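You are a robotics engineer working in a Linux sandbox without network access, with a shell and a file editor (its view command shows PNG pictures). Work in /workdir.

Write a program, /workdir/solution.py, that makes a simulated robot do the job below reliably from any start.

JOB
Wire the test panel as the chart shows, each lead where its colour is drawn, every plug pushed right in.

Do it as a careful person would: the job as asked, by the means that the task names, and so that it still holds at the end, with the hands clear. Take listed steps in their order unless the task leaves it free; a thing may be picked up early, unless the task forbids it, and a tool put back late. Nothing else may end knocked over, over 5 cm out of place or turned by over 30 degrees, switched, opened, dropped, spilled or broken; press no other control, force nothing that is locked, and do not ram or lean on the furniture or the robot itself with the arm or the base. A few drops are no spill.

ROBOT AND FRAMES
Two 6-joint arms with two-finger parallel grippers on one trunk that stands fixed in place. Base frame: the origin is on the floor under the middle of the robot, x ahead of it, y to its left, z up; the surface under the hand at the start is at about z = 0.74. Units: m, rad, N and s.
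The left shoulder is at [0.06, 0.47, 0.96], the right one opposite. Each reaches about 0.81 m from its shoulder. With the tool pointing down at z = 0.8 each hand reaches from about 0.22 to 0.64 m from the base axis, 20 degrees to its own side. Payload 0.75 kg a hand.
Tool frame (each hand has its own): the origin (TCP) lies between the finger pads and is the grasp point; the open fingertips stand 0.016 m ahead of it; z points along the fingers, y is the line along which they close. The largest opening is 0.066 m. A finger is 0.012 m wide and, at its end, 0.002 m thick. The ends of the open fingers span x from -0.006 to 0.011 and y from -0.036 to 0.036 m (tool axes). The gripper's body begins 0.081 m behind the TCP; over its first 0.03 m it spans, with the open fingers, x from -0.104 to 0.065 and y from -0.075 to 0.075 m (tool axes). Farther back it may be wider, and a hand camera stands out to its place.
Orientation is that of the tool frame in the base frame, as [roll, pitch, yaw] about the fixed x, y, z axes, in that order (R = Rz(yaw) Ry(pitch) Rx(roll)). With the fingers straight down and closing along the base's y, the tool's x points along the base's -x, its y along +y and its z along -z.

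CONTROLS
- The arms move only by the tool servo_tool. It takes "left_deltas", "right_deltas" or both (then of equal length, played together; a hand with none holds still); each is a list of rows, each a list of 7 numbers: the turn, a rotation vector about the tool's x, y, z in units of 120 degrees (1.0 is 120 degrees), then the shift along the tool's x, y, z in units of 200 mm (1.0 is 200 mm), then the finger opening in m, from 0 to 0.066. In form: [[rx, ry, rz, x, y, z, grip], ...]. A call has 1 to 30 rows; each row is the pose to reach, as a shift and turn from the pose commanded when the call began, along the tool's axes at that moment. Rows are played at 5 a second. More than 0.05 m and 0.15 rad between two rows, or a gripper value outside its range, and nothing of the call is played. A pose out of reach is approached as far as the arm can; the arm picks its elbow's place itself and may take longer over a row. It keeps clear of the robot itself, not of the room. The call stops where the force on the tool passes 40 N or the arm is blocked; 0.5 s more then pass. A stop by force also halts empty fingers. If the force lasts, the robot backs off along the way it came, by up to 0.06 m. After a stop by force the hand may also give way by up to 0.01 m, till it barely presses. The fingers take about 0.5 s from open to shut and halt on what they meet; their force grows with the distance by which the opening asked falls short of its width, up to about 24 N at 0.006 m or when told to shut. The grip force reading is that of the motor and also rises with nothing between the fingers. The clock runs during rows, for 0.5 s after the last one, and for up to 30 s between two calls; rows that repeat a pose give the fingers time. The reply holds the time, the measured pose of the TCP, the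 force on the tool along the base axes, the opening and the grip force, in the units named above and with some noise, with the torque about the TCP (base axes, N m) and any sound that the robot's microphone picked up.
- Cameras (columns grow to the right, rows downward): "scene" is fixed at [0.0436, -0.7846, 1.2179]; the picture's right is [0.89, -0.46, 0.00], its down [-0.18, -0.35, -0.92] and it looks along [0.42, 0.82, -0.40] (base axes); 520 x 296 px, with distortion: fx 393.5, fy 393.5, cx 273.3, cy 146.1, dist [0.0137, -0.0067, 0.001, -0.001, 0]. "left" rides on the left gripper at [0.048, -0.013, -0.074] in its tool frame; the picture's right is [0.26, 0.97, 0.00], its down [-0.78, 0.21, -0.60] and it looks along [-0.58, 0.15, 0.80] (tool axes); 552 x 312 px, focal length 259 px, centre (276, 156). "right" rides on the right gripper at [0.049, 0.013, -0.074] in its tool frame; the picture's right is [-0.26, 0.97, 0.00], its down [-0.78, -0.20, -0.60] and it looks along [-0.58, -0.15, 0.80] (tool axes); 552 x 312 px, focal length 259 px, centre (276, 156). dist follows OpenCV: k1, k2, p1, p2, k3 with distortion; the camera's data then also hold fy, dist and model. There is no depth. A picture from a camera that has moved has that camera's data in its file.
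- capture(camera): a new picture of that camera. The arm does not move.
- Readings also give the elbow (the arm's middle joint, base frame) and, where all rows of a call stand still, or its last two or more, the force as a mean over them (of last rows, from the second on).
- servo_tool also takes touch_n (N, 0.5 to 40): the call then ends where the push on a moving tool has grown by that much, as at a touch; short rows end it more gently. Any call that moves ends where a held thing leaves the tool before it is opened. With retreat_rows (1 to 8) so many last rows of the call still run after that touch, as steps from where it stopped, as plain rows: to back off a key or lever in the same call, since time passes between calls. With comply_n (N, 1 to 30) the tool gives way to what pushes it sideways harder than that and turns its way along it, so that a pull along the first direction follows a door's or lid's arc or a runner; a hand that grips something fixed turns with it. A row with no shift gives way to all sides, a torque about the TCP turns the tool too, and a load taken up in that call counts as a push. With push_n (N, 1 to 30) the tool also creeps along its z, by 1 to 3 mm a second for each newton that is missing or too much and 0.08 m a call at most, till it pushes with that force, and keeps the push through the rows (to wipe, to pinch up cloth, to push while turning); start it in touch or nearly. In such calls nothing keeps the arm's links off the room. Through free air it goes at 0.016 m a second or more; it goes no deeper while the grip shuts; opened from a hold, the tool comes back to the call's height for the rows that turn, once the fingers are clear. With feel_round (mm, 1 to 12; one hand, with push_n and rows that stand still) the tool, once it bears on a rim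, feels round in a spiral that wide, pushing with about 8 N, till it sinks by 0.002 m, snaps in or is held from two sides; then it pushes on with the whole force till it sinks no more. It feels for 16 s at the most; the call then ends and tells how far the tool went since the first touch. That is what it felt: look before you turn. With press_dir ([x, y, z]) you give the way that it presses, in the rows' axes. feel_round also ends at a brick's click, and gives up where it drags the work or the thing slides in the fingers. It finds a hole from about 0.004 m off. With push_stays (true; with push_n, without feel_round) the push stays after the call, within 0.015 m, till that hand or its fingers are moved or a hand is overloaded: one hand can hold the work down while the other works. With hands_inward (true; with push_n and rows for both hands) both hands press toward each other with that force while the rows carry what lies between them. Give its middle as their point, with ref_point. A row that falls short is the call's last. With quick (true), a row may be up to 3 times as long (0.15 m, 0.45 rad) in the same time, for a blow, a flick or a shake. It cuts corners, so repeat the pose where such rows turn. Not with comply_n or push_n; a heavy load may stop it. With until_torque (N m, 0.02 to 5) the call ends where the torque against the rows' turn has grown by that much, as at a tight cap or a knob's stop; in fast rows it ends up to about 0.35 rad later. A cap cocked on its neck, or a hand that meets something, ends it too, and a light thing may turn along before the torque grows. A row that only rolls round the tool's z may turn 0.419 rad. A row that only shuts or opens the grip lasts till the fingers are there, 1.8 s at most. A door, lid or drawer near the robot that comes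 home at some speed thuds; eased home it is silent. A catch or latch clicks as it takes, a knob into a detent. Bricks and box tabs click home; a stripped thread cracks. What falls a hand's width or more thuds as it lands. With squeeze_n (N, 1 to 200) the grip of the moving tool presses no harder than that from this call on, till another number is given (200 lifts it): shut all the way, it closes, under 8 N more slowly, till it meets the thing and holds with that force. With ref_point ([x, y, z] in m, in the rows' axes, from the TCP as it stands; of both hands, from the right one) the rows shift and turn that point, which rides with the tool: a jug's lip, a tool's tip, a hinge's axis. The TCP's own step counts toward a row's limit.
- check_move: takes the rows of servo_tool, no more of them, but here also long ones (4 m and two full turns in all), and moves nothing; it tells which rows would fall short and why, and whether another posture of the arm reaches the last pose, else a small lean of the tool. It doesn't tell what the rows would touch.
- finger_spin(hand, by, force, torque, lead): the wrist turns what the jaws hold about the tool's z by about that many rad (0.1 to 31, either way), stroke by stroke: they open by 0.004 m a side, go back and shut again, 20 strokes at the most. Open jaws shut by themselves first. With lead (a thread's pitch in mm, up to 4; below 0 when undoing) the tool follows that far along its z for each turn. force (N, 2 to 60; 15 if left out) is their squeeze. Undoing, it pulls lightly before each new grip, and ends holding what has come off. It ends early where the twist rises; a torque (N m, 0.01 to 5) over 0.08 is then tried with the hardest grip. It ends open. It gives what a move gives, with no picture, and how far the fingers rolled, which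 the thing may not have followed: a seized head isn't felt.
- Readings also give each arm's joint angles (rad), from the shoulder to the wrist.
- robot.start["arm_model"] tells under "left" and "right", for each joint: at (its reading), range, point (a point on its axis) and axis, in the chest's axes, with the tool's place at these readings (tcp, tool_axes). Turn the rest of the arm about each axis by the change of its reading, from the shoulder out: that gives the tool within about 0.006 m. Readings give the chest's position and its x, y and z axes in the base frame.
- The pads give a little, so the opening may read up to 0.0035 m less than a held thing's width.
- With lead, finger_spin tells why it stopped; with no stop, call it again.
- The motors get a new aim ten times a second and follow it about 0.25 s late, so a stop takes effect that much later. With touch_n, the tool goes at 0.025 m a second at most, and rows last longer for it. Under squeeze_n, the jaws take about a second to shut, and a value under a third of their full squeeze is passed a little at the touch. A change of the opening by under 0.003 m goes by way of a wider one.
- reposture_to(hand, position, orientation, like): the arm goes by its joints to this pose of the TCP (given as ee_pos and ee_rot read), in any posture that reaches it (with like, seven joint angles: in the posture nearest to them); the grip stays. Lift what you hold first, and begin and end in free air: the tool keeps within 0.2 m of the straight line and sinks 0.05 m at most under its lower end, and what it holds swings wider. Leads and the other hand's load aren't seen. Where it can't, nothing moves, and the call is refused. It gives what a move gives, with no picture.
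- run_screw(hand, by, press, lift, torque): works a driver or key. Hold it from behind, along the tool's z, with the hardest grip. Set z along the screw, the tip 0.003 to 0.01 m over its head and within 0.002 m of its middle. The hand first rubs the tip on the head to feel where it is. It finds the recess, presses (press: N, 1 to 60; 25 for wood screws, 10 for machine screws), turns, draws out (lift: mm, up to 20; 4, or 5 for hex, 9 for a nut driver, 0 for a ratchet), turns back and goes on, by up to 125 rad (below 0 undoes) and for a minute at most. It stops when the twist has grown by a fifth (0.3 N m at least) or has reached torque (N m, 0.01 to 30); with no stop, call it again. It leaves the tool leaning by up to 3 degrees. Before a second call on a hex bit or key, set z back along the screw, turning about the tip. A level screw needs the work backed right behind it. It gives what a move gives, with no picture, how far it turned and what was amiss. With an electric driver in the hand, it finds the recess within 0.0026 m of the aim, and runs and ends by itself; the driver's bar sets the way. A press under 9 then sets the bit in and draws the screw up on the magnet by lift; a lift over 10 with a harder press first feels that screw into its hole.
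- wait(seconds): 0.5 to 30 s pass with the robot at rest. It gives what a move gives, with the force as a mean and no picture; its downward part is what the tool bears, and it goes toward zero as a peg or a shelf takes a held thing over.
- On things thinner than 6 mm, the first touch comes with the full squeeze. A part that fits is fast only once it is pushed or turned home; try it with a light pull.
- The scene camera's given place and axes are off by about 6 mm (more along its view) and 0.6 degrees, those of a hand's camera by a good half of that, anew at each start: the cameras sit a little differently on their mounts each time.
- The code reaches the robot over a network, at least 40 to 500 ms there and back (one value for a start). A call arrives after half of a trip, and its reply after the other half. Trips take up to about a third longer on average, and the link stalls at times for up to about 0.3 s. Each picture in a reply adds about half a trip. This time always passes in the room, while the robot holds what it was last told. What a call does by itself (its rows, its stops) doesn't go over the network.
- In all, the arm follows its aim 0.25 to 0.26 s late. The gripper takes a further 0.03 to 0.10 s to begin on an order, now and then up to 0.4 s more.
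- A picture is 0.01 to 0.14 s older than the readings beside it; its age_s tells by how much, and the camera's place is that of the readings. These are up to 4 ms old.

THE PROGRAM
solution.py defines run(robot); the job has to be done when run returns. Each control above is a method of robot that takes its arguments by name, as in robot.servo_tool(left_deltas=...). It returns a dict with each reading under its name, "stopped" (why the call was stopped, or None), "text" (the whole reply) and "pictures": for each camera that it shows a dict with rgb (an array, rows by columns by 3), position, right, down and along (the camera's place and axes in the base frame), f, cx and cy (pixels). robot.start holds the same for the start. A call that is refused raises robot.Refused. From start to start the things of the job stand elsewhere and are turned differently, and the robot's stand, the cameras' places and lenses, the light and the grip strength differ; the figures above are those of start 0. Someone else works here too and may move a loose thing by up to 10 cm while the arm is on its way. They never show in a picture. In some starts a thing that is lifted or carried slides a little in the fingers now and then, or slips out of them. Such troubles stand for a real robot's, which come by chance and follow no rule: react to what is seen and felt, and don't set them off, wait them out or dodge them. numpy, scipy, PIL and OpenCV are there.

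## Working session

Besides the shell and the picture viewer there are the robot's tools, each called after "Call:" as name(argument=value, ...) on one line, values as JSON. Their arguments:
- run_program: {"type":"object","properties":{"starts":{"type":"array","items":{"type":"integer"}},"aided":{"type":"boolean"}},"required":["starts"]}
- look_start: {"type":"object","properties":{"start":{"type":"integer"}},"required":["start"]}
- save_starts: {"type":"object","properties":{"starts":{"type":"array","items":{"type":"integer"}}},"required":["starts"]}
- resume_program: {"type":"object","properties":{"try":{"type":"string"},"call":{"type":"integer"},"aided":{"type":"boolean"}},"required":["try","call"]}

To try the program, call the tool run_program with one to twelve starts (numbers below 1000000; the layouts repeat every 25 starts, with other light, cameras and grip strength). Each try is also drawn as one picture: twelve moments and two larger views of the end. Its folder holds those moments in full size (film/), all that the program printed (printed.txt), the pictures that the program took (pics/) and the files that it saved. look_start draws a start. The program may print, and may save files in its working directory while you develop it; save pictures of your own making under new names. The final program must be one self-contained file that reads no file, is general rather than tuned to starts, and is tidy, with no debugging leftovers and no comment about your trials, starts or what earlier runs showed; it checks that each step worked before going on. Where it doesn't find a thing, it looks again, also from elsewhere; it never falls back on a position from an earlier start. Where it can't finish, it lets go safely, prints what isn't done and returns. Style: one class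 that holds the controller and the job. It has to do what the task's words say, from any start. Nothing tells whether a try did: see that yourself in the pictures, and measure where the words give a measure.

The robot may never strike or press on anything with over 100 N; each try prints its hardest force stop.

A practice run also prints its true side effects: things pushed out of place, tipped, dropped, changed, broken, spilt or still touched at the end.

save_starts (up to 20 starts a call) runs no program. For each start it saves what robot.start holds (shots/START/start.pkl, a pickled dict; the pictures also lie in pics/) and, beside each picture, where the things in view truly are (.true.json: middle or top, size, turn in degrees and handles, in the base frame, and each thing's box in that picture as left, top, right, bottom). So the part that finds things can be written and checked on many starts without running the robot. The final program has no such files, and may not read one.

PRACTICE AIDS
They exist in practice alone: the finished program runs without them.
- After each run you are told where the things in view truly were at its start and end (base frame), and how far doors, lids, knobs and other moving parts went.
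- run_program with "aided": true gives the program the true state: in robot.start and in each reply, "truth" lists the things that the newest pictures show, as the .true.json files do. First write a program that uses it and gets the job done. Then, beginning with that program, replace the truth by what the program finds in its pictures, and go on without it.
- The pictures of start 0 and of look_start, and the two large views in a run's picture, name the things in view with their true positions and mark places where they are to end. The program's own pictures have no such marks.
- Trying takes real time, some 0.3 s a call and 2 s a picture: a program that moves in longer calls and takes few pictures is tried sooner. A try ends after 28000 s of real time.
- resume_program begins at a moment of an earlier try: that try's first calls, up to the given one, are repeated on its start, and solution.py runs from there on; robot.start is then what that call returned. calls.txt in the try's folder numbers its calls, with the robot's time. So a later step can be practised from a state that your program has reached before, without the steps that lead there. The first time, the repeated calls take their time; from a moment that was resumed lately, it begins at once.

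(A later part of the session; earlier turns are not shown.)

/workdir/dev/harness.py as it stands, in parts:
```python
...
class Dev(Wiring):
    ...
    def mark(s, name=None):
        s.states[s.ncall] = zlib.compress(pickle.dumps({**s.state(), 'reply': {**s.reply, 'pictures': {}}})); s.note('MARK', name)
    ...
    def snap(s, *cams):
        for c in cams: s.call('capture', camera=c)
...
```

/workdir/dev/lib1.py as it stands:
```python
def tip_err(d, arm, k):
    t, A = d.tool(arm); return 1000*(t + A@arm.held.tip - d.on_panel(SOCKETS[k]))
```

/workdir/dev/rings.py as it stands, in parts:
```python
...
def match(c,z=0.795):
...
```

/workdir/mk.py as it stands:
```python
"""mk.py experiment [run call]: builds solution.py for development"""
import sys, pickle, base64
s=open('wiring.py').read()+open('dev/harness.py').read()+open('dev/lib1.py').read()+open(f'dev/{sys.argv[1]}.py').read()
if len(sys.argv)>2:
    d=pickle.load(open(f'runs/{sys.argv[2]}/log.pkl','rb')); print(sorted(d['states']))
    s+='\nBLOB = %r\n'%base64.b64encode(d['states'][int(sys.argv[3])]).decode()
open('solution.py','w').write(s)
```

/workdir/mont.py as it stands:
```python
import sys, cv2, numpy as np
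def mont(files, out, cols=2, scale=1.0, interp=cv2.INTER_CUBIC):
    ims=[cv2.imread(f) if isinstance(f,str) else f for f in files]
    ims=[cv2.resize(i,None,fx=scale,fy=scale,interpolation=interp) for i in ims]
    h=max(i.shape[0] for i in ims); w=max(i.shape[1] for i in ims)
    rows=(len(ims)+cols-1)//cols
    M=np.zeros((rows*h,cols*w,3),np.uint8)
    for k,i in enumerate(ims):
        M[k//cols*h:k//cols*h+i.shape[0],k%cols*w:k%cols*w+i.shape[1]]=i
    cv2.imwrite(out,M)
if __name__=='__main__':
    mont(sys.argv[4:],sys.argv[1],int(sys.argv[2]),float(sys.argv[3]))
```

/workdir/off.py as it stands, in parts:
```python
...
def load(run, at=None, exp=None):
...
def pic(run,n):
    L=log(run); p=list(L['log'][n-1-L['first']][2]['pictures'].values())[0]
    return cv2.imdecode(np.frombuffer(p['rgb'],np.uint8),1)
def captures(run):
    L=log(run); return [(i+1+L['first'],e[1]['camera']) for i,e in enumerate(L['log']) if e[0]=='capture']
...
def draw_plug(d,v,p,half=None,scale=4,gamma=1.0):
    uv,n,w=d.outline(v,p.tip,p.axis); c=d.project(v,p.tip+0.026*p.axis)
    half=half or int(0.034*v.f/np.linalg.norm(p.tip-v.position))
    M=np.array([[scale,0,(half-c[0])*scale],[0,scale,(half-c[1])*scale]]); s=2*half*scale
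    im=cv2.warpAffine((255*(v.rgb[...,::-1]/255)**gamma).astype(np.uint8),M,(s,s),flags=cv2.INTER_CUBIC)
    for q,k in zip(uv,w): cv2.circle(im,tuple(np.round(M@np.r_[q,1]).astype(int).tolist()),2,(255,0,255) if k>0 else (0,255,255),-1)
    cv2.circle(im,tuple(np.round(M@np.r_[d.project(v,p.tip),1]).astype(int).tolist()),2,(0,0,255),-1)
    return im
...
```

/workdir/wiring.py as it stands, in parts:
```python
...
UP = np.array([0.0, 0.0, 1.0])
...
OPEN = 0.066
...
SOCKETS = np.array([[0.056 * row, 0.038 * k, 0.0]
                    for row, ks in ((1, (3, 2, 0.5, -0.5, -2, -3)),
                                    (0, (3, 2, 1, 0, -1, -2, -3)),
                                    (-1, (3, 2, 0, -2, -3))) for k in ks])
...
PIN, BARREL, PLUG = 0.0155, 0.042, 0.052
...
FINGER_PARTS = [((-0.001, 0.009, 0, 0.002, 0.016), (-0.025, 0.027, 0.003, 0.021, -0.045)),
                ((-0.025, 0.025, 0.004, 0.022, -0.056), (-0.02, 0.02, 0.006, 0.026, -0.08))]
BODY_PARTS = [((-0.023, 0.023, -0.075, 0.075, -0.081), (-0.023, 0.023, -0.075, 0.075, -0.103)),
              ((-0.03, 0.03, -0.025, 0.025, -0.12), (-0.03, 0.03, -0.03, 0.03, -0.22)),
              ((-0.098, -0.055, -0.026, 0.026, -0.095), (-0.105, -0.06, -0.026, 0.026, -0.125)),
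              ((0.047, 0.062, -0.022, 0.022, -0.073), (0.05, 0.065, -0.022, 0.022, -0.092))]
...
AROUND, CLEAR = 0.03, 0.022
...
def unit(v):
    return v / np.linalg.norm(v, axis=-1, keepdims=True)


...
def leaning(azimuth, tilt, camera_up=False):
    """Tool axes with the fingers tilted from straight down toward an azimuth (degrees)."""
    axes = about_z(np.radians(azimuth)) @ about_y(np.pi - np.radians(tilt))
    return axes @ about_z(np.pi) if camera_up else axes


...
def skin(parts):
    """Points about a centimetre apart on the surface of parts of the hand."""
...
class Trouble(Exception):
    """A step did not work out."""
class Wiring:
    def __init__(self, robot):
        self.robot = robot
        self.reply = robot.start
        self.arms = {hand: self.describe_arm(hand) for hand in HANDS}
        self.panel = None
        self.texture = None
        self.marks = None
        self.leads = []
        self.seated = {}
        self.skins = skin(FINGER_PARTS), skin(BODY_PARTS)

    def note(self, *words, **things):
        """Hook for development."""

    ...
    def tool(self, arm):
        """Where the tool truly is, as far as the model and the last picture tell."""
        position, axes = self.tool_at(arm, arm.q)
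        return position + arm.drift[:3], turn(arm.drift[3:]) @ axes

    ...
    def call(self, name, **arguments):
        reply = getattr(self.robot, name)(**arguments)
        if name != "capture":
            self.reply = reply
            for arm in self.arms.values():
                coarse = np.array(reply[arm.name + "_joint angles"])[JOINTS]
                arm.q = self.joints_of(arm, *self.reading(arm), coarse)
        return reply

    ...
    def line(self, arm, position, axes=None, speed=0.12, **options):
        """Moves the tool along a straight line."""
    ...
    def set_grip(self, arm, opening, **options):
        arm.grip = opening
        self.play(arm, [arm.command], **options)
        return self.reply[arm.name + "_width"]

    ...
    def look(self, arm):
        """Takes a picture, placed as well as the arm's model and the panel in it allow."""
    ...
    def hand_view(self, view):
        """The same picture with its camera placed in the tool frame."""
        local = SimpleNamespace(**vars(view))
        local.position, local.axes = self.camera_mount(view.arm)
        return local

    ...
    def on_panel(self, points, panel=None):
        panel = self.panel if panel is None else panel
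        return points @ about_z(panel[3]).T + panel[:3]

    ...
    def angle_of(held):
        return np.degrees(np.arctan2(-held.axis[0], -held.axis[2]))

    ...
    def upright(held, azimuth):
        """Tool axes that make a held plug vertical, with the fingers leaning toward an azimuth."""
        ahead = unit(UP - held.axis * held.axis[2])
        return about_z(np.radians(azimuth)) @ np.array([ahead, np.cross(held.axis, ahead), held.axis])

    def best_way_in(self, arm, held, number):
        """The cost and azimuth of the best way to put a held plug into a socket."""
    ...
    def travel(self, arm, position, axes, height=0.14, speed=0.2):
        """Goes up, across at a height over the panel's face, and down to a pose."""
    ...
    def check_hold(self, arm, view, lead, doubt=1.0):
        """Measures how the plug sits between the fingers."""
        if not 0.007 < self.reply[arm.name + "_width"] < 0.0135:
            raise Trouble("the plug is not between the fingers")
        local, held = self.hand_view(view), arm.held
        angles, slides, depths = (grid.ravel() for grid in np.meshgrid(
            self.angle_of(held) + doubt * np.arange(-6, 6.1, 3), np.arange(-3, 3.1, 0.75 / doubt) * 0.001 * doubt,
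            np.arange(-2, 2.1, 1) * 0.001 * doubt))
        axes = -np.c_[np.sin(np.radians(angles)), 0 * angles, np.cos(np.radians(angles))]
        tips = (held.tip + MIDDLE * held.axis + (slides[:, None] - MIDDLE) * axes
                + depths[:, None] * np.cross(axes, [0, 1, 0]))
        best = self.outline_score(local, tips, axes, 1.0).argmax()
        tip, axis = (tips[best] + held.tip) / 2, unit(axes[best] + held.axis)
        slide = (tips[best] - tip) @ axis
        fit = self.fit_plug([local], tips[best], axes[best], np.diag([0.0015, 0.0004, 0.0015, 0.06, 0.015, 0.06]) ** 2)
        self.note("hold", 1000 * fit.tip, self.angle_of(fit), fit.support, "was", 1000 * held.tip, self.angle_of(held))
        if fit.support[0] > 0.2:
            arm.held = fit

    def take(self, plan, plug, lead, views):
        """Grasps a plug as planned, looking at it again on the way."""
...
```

View /workdir/v/a.png

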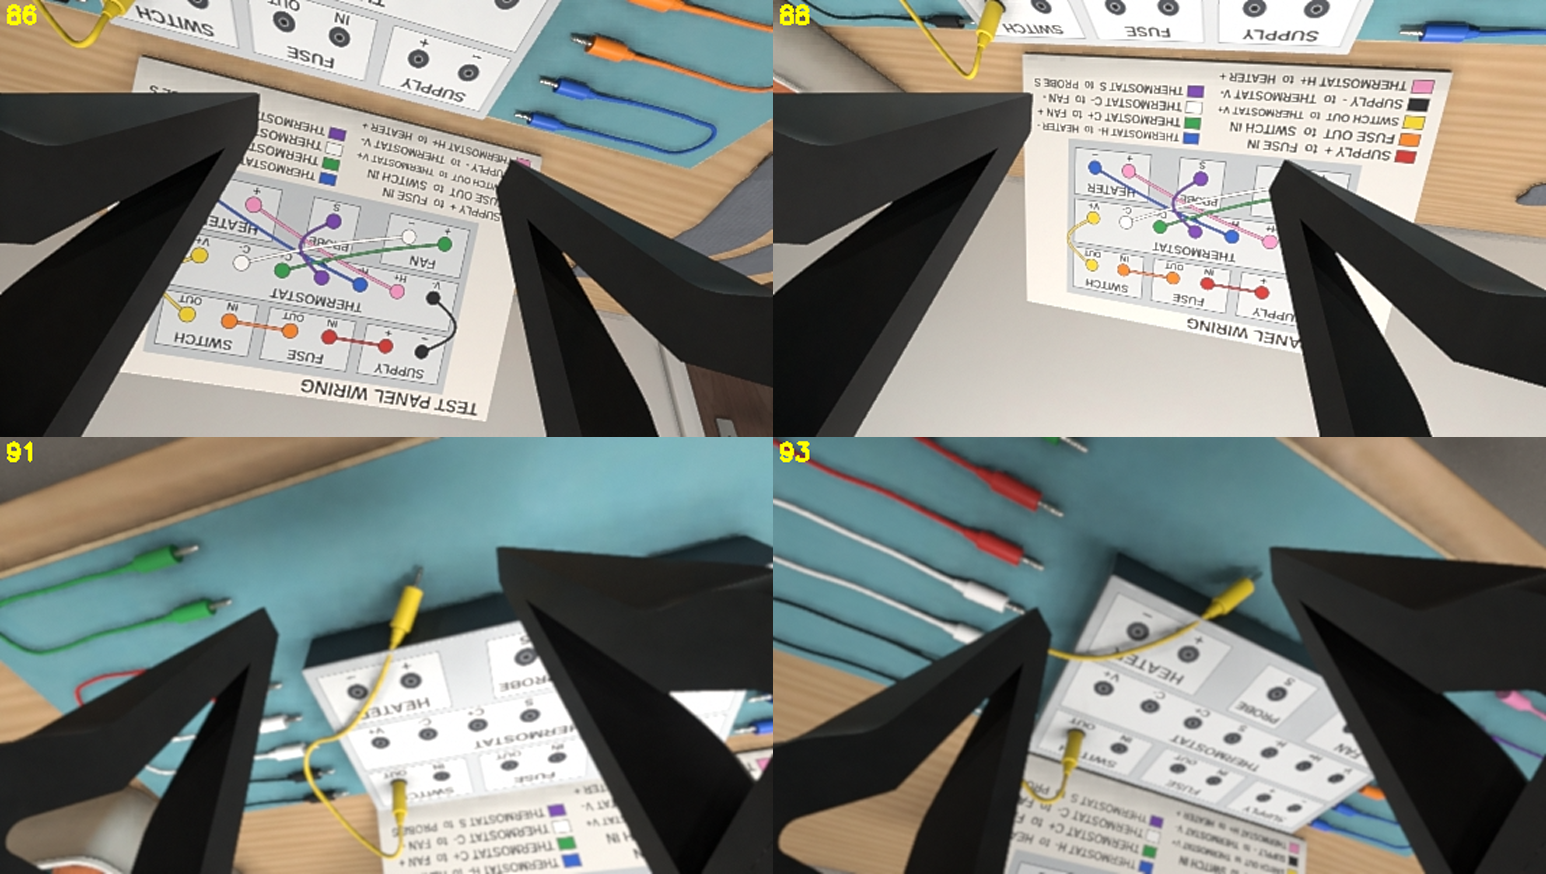

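```bash
cd /workdir && python - <<'E'
s=open('wiring.py').read()
s=s.replace('''        self.seated = {}
        self.skins''','''        self.seated = {}
        self.snaps = 0
        self.skins''')
s=s.replace('''        reply = getattr(self.robot, name)(**arguments)
''','''        reply = getattr(self.robot, name)(**arguments)
        self.snaps += "snap" in str(reply.get("heard"))
''')
s=s.replace('''        tip, axis = (tips[best] + held.tip) / 2, unit(axes[best] + held.axis)
        slide = (tips[best] - tip) @ axis
''','')
s+='''
    def over(self, arm, number, azimuth, height):
        """The pose that holds the plug upright with its tip at a height over a socket."""
        axes = self.upright(arm.held, azimuth)
        return self.on_panel(SOCKETS[number]) + height * UP - axes @ arm.held.tip, axes

    def sight_tip(self, arm, lead, number):
        """Takes a picture and tells where the held plug's tip is from a socket."""
        view = self.look(arm)
        self.check_hold(arm, view, lead)
        position, axes = self.tool(arm)
        miss = position + axes @ arm.held.tip - self.on_panel(SOCKETS[number])
        self.note("tip", 1000 * miss, view.fixed, self.reply[arm.name + "_ft_force"])
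        return miss

    def insert(self, arm, lead, number, azimuth):
        """Guides the held plug into a socket and pushes it home."""
        miss = self.sight_tip(arm, lead, number)
        for _ in range(4):
            for height in (0.012, 0.004, 0.003, 0.003, 0.003):
                self.line(arm, *self.over(arm, number, azimuth, height), speed=0.08)
                miss = self.sight_tip(arm, lead, number)
                if height < 0.01 and np.linalg.norm(miss[:2]) < 0.0015:
                    break
            snaps = self.snaps
            self.line(arm, *self.over(arm, number, azimuth, -0.008), speed=0.03)
            if self.sight_tip(arm, lead, number)[2] > -0.003:
                continue
            for beyond in (0.005, 0.009, 0.013):
                self.line(arm, *self.over(arm, number, azimuth, -PIN - beyond), speed=0.03)
                miss = self.sight_tip(arm, lead, number)
                if self.snaps > snaps:
                    self.seated[number] = lead
                    return
                if miss[2] > -0.008:
                    break
        raise Trouble("a plug did not go into its socket")

    def let_go(self, arm):
        """Relaxes the arm, opens the fingers a little and draws them back."""
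        self.line(arm, self.tool(arm)[0] + 0.001 * UP)
        self.set_grip(arm, CLEAR)
        arm.held = None
        position, axes = self.tool(arm)
        self.line(arm, position + 0.045 * unit(0.4 * UP - axes[:, 2]), speed=0.08)
'''
open('wiring.py','w').write(s)
E
cat > dev/e11.py <<'E'
def experiment(d):
    L, Rt = d.arms['left'], d.arms['right']
    d.skins = skin(FINGER_PARTS), skin(BODY_PARTS); d.snaps = 0
    views = [d.look(Rt)]
    plan = d.plan(d.plug, {12: 0}); d.note(plan.cost, plan.arm.name, d.angle_of(plan.held), plan.pivot, plan.axes[:, 2])
    d.take(plan, d.plug, d.lead, views); d.mark('taken')
    arm = plan.arm
    cost, az = d.best_way_in(arm, arm.held, 12); d.note(cost, az)
    d.travel(arm, *d.over(arm, 12, az, 0.04), 0.09)
    d.insert(arm, d.lead, 12, az); d.mark('in')
    d.let_go(arm); d.look(arm); d.snap('scene')
    Rt.grip = OPEN
    d.travel(Rt, d.on_panel(np.array((-0.1, -0.2, 0.14))), leaning(45, 0)); d.look(Rt); d.mark('done')
E
python mk.py e11 017_start0 93
```

```text
[93]
```

Call:
resume_program(try="runs/017_start0", call=93)

```text
start 0: the program ran to its end; ended at 162 s after 27 calls; force stops 0; side effects: none; picture: runs/019_start0/film.png
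truly, at the start (base frame, m): red test lead middle [0.37, -0.336, 0.754]; red test plug middle [0.35, -0.24, 0.757], turned -97.0 degrees; red test plug middle [0.39, -0.24, 0.757], turned -86.0 degrees; orange test lead middle [0.45, 0.276, 0.754]; orange test plug middle [0.43, 0.18, 0.757], turned -96.0 degrees; orange test plug middle [0.47, 0.18, 0.757], turned -84.0 degrees; yellow test lead middle [0.292, -0.066, 0.754]; yellow test plug middle [0.272, 0.03, 0.757], turned -72.0 degrees; yellow test plug middle [0.312, 0.03, 0.757], turned -106.0 degrees; black test lead middle [0.53, -0.336, 0.754]; black test plug middle [0.51, -0.24, 0.757], turned -106.0 degrees; black test plug middle [0.55, -0.24, 0.757], turned -57.0 degrees; pink test lead middle [0.29, 0.276, 0.754]; pink test plug middle [0.27, 0.18, 0.757], turned -116.0 degrees; pink test plug middle [0.31, 0.18, 0.757], turned -57.0 degrees; blue test lead middle [0.53, 0.276, 0.754]
truly, at the end (base frame, m): red test lead middle [0.37, -0.336, 0.754]; red test plug middle [0.35, -0.24, 0.757], turned -97.0 degrees; red test plug middle [0.39, -0.24, 0.757], turned -86.0 degrees; orange test lead middle [0.45, 0.276, 0.754]; yellow test lead middle [0.49, -0.187, 0.829]; yellow test plug middle [0.439, -0.144, 0.803], turned -152.0 degrees; yellow test plug middle [0.495, -0.144, 0.805], turned -157.0 degrees; black test lead middle [0.53, -0.336, 0.754]; black test plug middle [0.51, -0.24, 0.757], turned -106.0 degrees; black test plug middle [0.55, -0.24, 0.757], turned -57.0 degrees; pink test lead middle [0.29, 0.276, 0.754]; pink test plug middle [0.27, 0.18, 0.757], turned -116.0 degrees; pink test plug middle [0.31, 0.18, 0.757], turned -57.0 degrees; blue test lead middle [0.53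, 0.276, 0.754]; blue test plug middle [0.55, 0.18, 0.757], turned -58.0 degrees; green test lead middle [0.29, -0.336, 0.754]
  94   122     1 fix right 52 52 [0.6341 0.2987 0.0961] [-0.0847 0.1268 -0.0066] 0.1187
  94   122     1 2.052 right 45 False [0.1631 0.4678 -0.8686]
  96   128     5 fix right 20 20 [0.9462 -0.8187 0.2769] [0.1927 0.191 0.1252] 0.08171
  96   128     5 plug [0.342 -0.096 0.777] [0.5938 -0.5219 0.6124] [0.5807] 0.7816 [-0.9 -1 2.2]
  98   130     8 fix right 12 12 [1.015 -1.08 -0.0277] [0.1046 0.1942 0.0626] 0.06929
  98   130     9 plug [0.3421 -0.0959 0.7763] [0.6089 -0.518 0.6007] [0.6018] 0.7475 [0.0445 0.1559 -0.7323]
 100   134    11 width 0.0111
 102   135    13 fix right 9 11 [1.061 -1.143 -0.0501] [0.0657 0.0726 0.1201] 0.5494
 102   135    14 hold [22.8 0.1 31.6] 47.12 [0.4051] was [22.4 0 31.9] 44.44
 102   135    14 MARK taken
 102   135    14 0.3637 20
 104   142    26 fix right 20 20 [-0.2673 -0.1216 -0.1596] [0.0989 -0.0481 0.069] 0.11
 104   142    26 hold [22.1 -0.1 33.5] 46.9 [0.4051] was [22.8 0.1 31.6] 47.12
 104   142    26 tip [1.1 0.6 38] True [0.0, 1.1, 2.2]
 106   144    30 fix right 26 27 [-0.0714 -0.0745 -0.0532] [0.0786 0.1631 0.0315] 0.1771
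 106   144    30 hold [22.7 -0.2 34] 49.35 [0.2652] was [22.1 -0.1 33.5] 46.9
 106   144    30 tip [-2.3 1.1 10.2] True [1.9, 1.0, 1.9]
 108   145    33 fix right 24 25 [0.0513 0.0704 -0.3261] [0.1129 0.1113 0.1278] 0.2057
 108   145    33 hold [23.6 -0.3 32.4] 53.21 [0.4093] was [22.7 -0.2 34] 49.35
 108   145    33 tip [-0.8 0.2 3.9] True [1.5, 1.1, 2.4]
 110   147    37 fix right 15 15 [-0.4307 0.1608 0.3489] [0.0588 0.0233 -0.0382] 0.2701
 110   147    37 hold [23.5 -0.4 32.5] 53.41 [0.4694] was [23.6 -0.3 32.4] 53.21
 110   147    37 tip [0.2 0.1 -7.1] True [-0.7, -1.0, 6.7]
 111   149    39 REPLY heard: snap
 112   149    40 fix right 5 6 [-0.5819 -0.4877 0.4394] [0.0043 0.0483 0.1792] 0.6157
 112   149    40 hold [26.6 -0.1 27.4] 59.47 [0.537] was [23.5 -0.4 32.5] 53.41
 112   149    40 tip [-3.1 -0.9 -15.7] True [-5.7, -7.9, 11.1]
 112   149    40 MARK in
 116   153    45 fix right 23 24 [0.1164 0.0267 0.3087] [0.0965 0.0112 0.024] 0.5981
 120   162    52 fix right 36 36 [0.8242 0.3721 -0.1659] [-0.049 0.1012 -0.0123] 0.09457
 120   162    52 MARK done
```

```bash
cd /workdir && python off.py 019_start0 3 1.0 94-120
```

```text
(no output)
```

View /workdir/v/a.png

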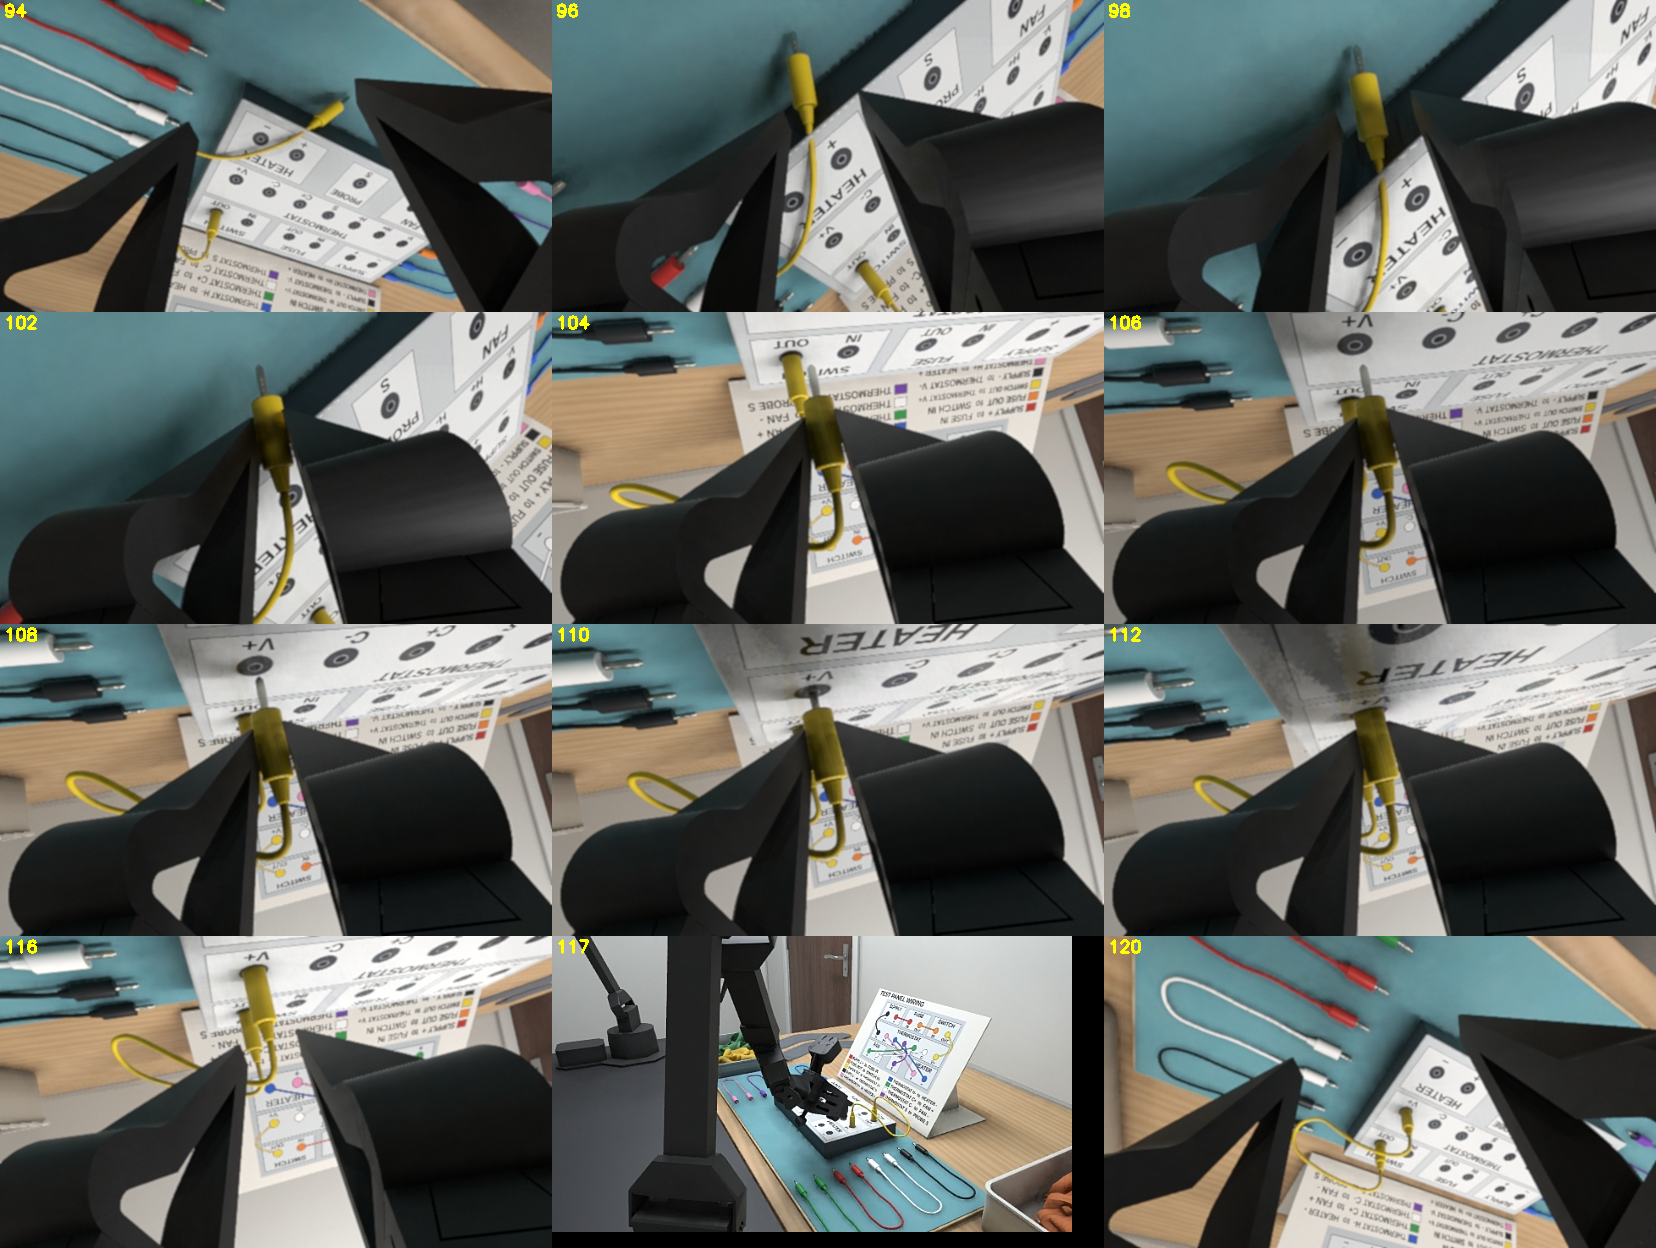

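```bash
cd /workdir && cat > t.py <<'E'
from off import *
run='019_start0'
d,G=load(run,102)
ims=[]
import re
for line in open(f'runs/{run}/printed.txt'):
    m=re.match(r'\s*(\d+)\s+\d+\s+\d+ hold \[(.*?)\] (\S+)',line)
    if m:
        n=int(m[1]); tip=np.array(m[2].split(),float)/1000; a=np.radians(float(m[3]))
        v=view(run,n,d); loc=d.hand_view(v)
        p=SimpleNamespace(tip=tip,axis=-np.array([np.sin(a),0,np.cos(a)]))
        ims.append(draw_plug(d,loc,p,half=70,scale=4,gamma=0.6))
        print(n, (tip+0.03*p.axis)*1000)
mont(ims,'v/a.png',3,1.0)
E
python t.py
```

```text
102 [ 0.8166  0.1    11.186 ]
104 [ 0.1951 -0.1    13.0018]
106 [-0.0611 -0.2    14.4569]
108 [-0.4251 -0.3    14.4335]
110 [-0.5876 -0.4    14.6175]
112 [ 0.7591 -0.1    12.1603]
```

View /workdir/v/a.png

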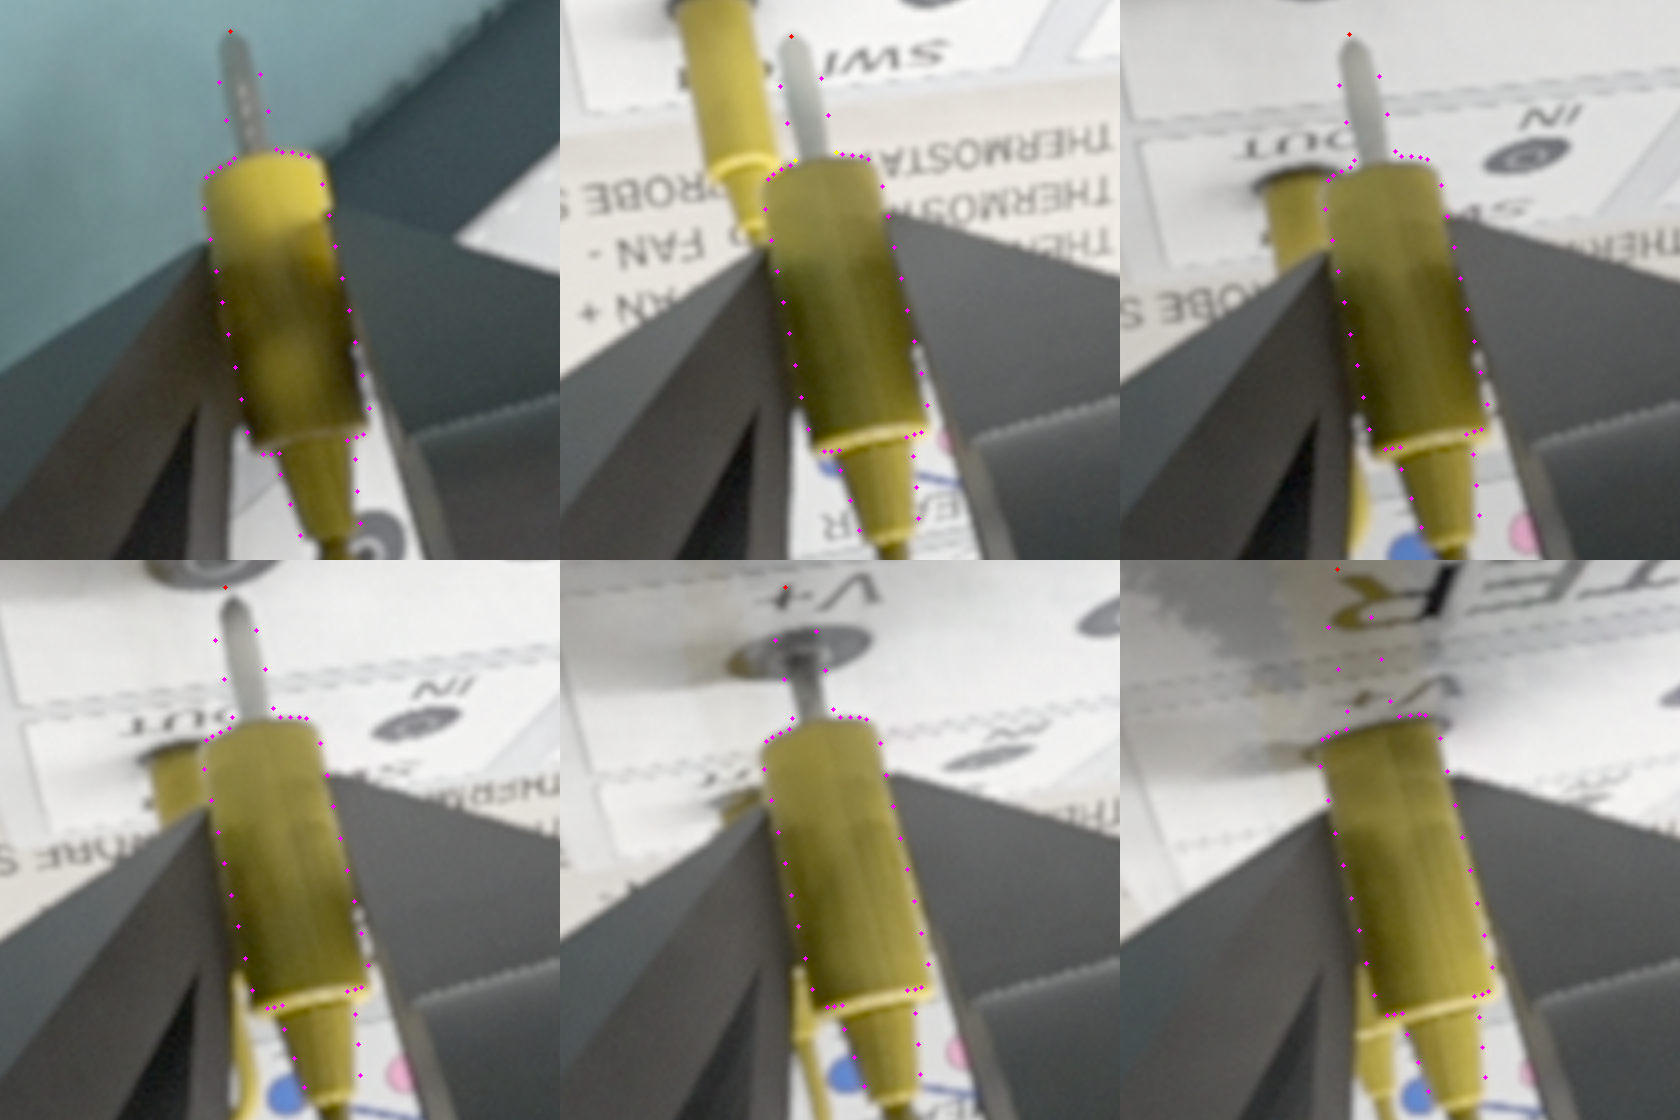

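```bash
cd /workdir && grep -E "held|stereo|tip" runs/014_start0/printed.txt | cut -c1-200; python off.py 014_start0; cat > t.py <<'E'
from off import *
ims=[]
for run,at,ns in (('019_start0',102,(96,98)),('014_start0',None,None)):
    d,G=load(run,at)
    if ns is None: ns=[n for n,c in captures(run) if c!='scene'][-4:]
    for n in ns:
        im=pic(run,n); hsv=cv2.cvtColor(im,cv2.COLOR_BGR2HSV); m=((hsv[...,0]>20)&(hsv[...,0]<35)&(hsv[...,1]>150)).astype(np.uint8)
        dt=cv2.distanceTransform(m,cv2.DIST_L2,3); y,x=np.unravel_index(dt.argmax(),dt.shape); h=int(dt.max()*5.5)
        s=560/(2*h); M=np.array([[s,0,(h-x)*s],[0,s,(h-y)*s]])
        ims.append(cv2.warpAffine((255*(im/255)**0.7).astype(np.uint8),M,(560,560),flags=cv2.INTER_CUBIC))
mont(ims,'v/a.png',3,1.0)
E
python t.py
```

```text
  34    56    14 width 0.0108 held [0.0177 -0 0.0303] [-0.6837 0 -0.7298]
  36    57    18 held [17.5 -0.7 29.8] -43.4 0.2037 [0.5513] sd [0.2675 0.0876 0.4828] [1.8 0.4 1.7]
  38    59    24 held [17.8 -0.8 29.4] -43.94 0.4144 [0.5182] sd [0.271 0.0923 0.4867] [1.8 0.5 1.7]
  43    70    43 held [17.4 -0.2 29.3] -43.04 -0.2281 [0.4523] sd [0.3034 0.1062 0.6056] [1.8 0.5 1.7]
  43    70    43 tip [-2.4 2.6 35.7]
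  44    70    44 stereo [18 -0.1 28.2] -43.84 -0.2805 [0.4624 0.3299] True True
  46    72    47 held [17.5 -0.6 29.1] -43.55 0.2606 [0.5083] sd [0.265 0.1013 0.5228] [1.7 0.5 1.7]
  46    72    47 tip [0.3 0.7 10.3]
  47    72    48 stereo [18 -0.6 28.1] -43.89 0.5577 [0.5111 0.249] True True
  49    74    51 held [17.3 -0.5 29.8] -43.63 0.05271 [0.4356] sd [0.2938 0.1162 0.6028] [1.8 0.5 1.7]
  49    74    51 tip [-0.2 1.5 4.6]
  50    74    52 stereo [17.6 -0.5 28.6] -42.64 0.4211 [0.4612 0.2205] True True
[(27, 'right'), (30, 'right'), (32, 'right'), (36, 'right'), (38, 'right'), (40, 'left'), (43, 'right'), (44, 'left'), (46, 'right'), (47, 'left'), (49, 'right'), (50, 'left'), (51, 'scene')]
```

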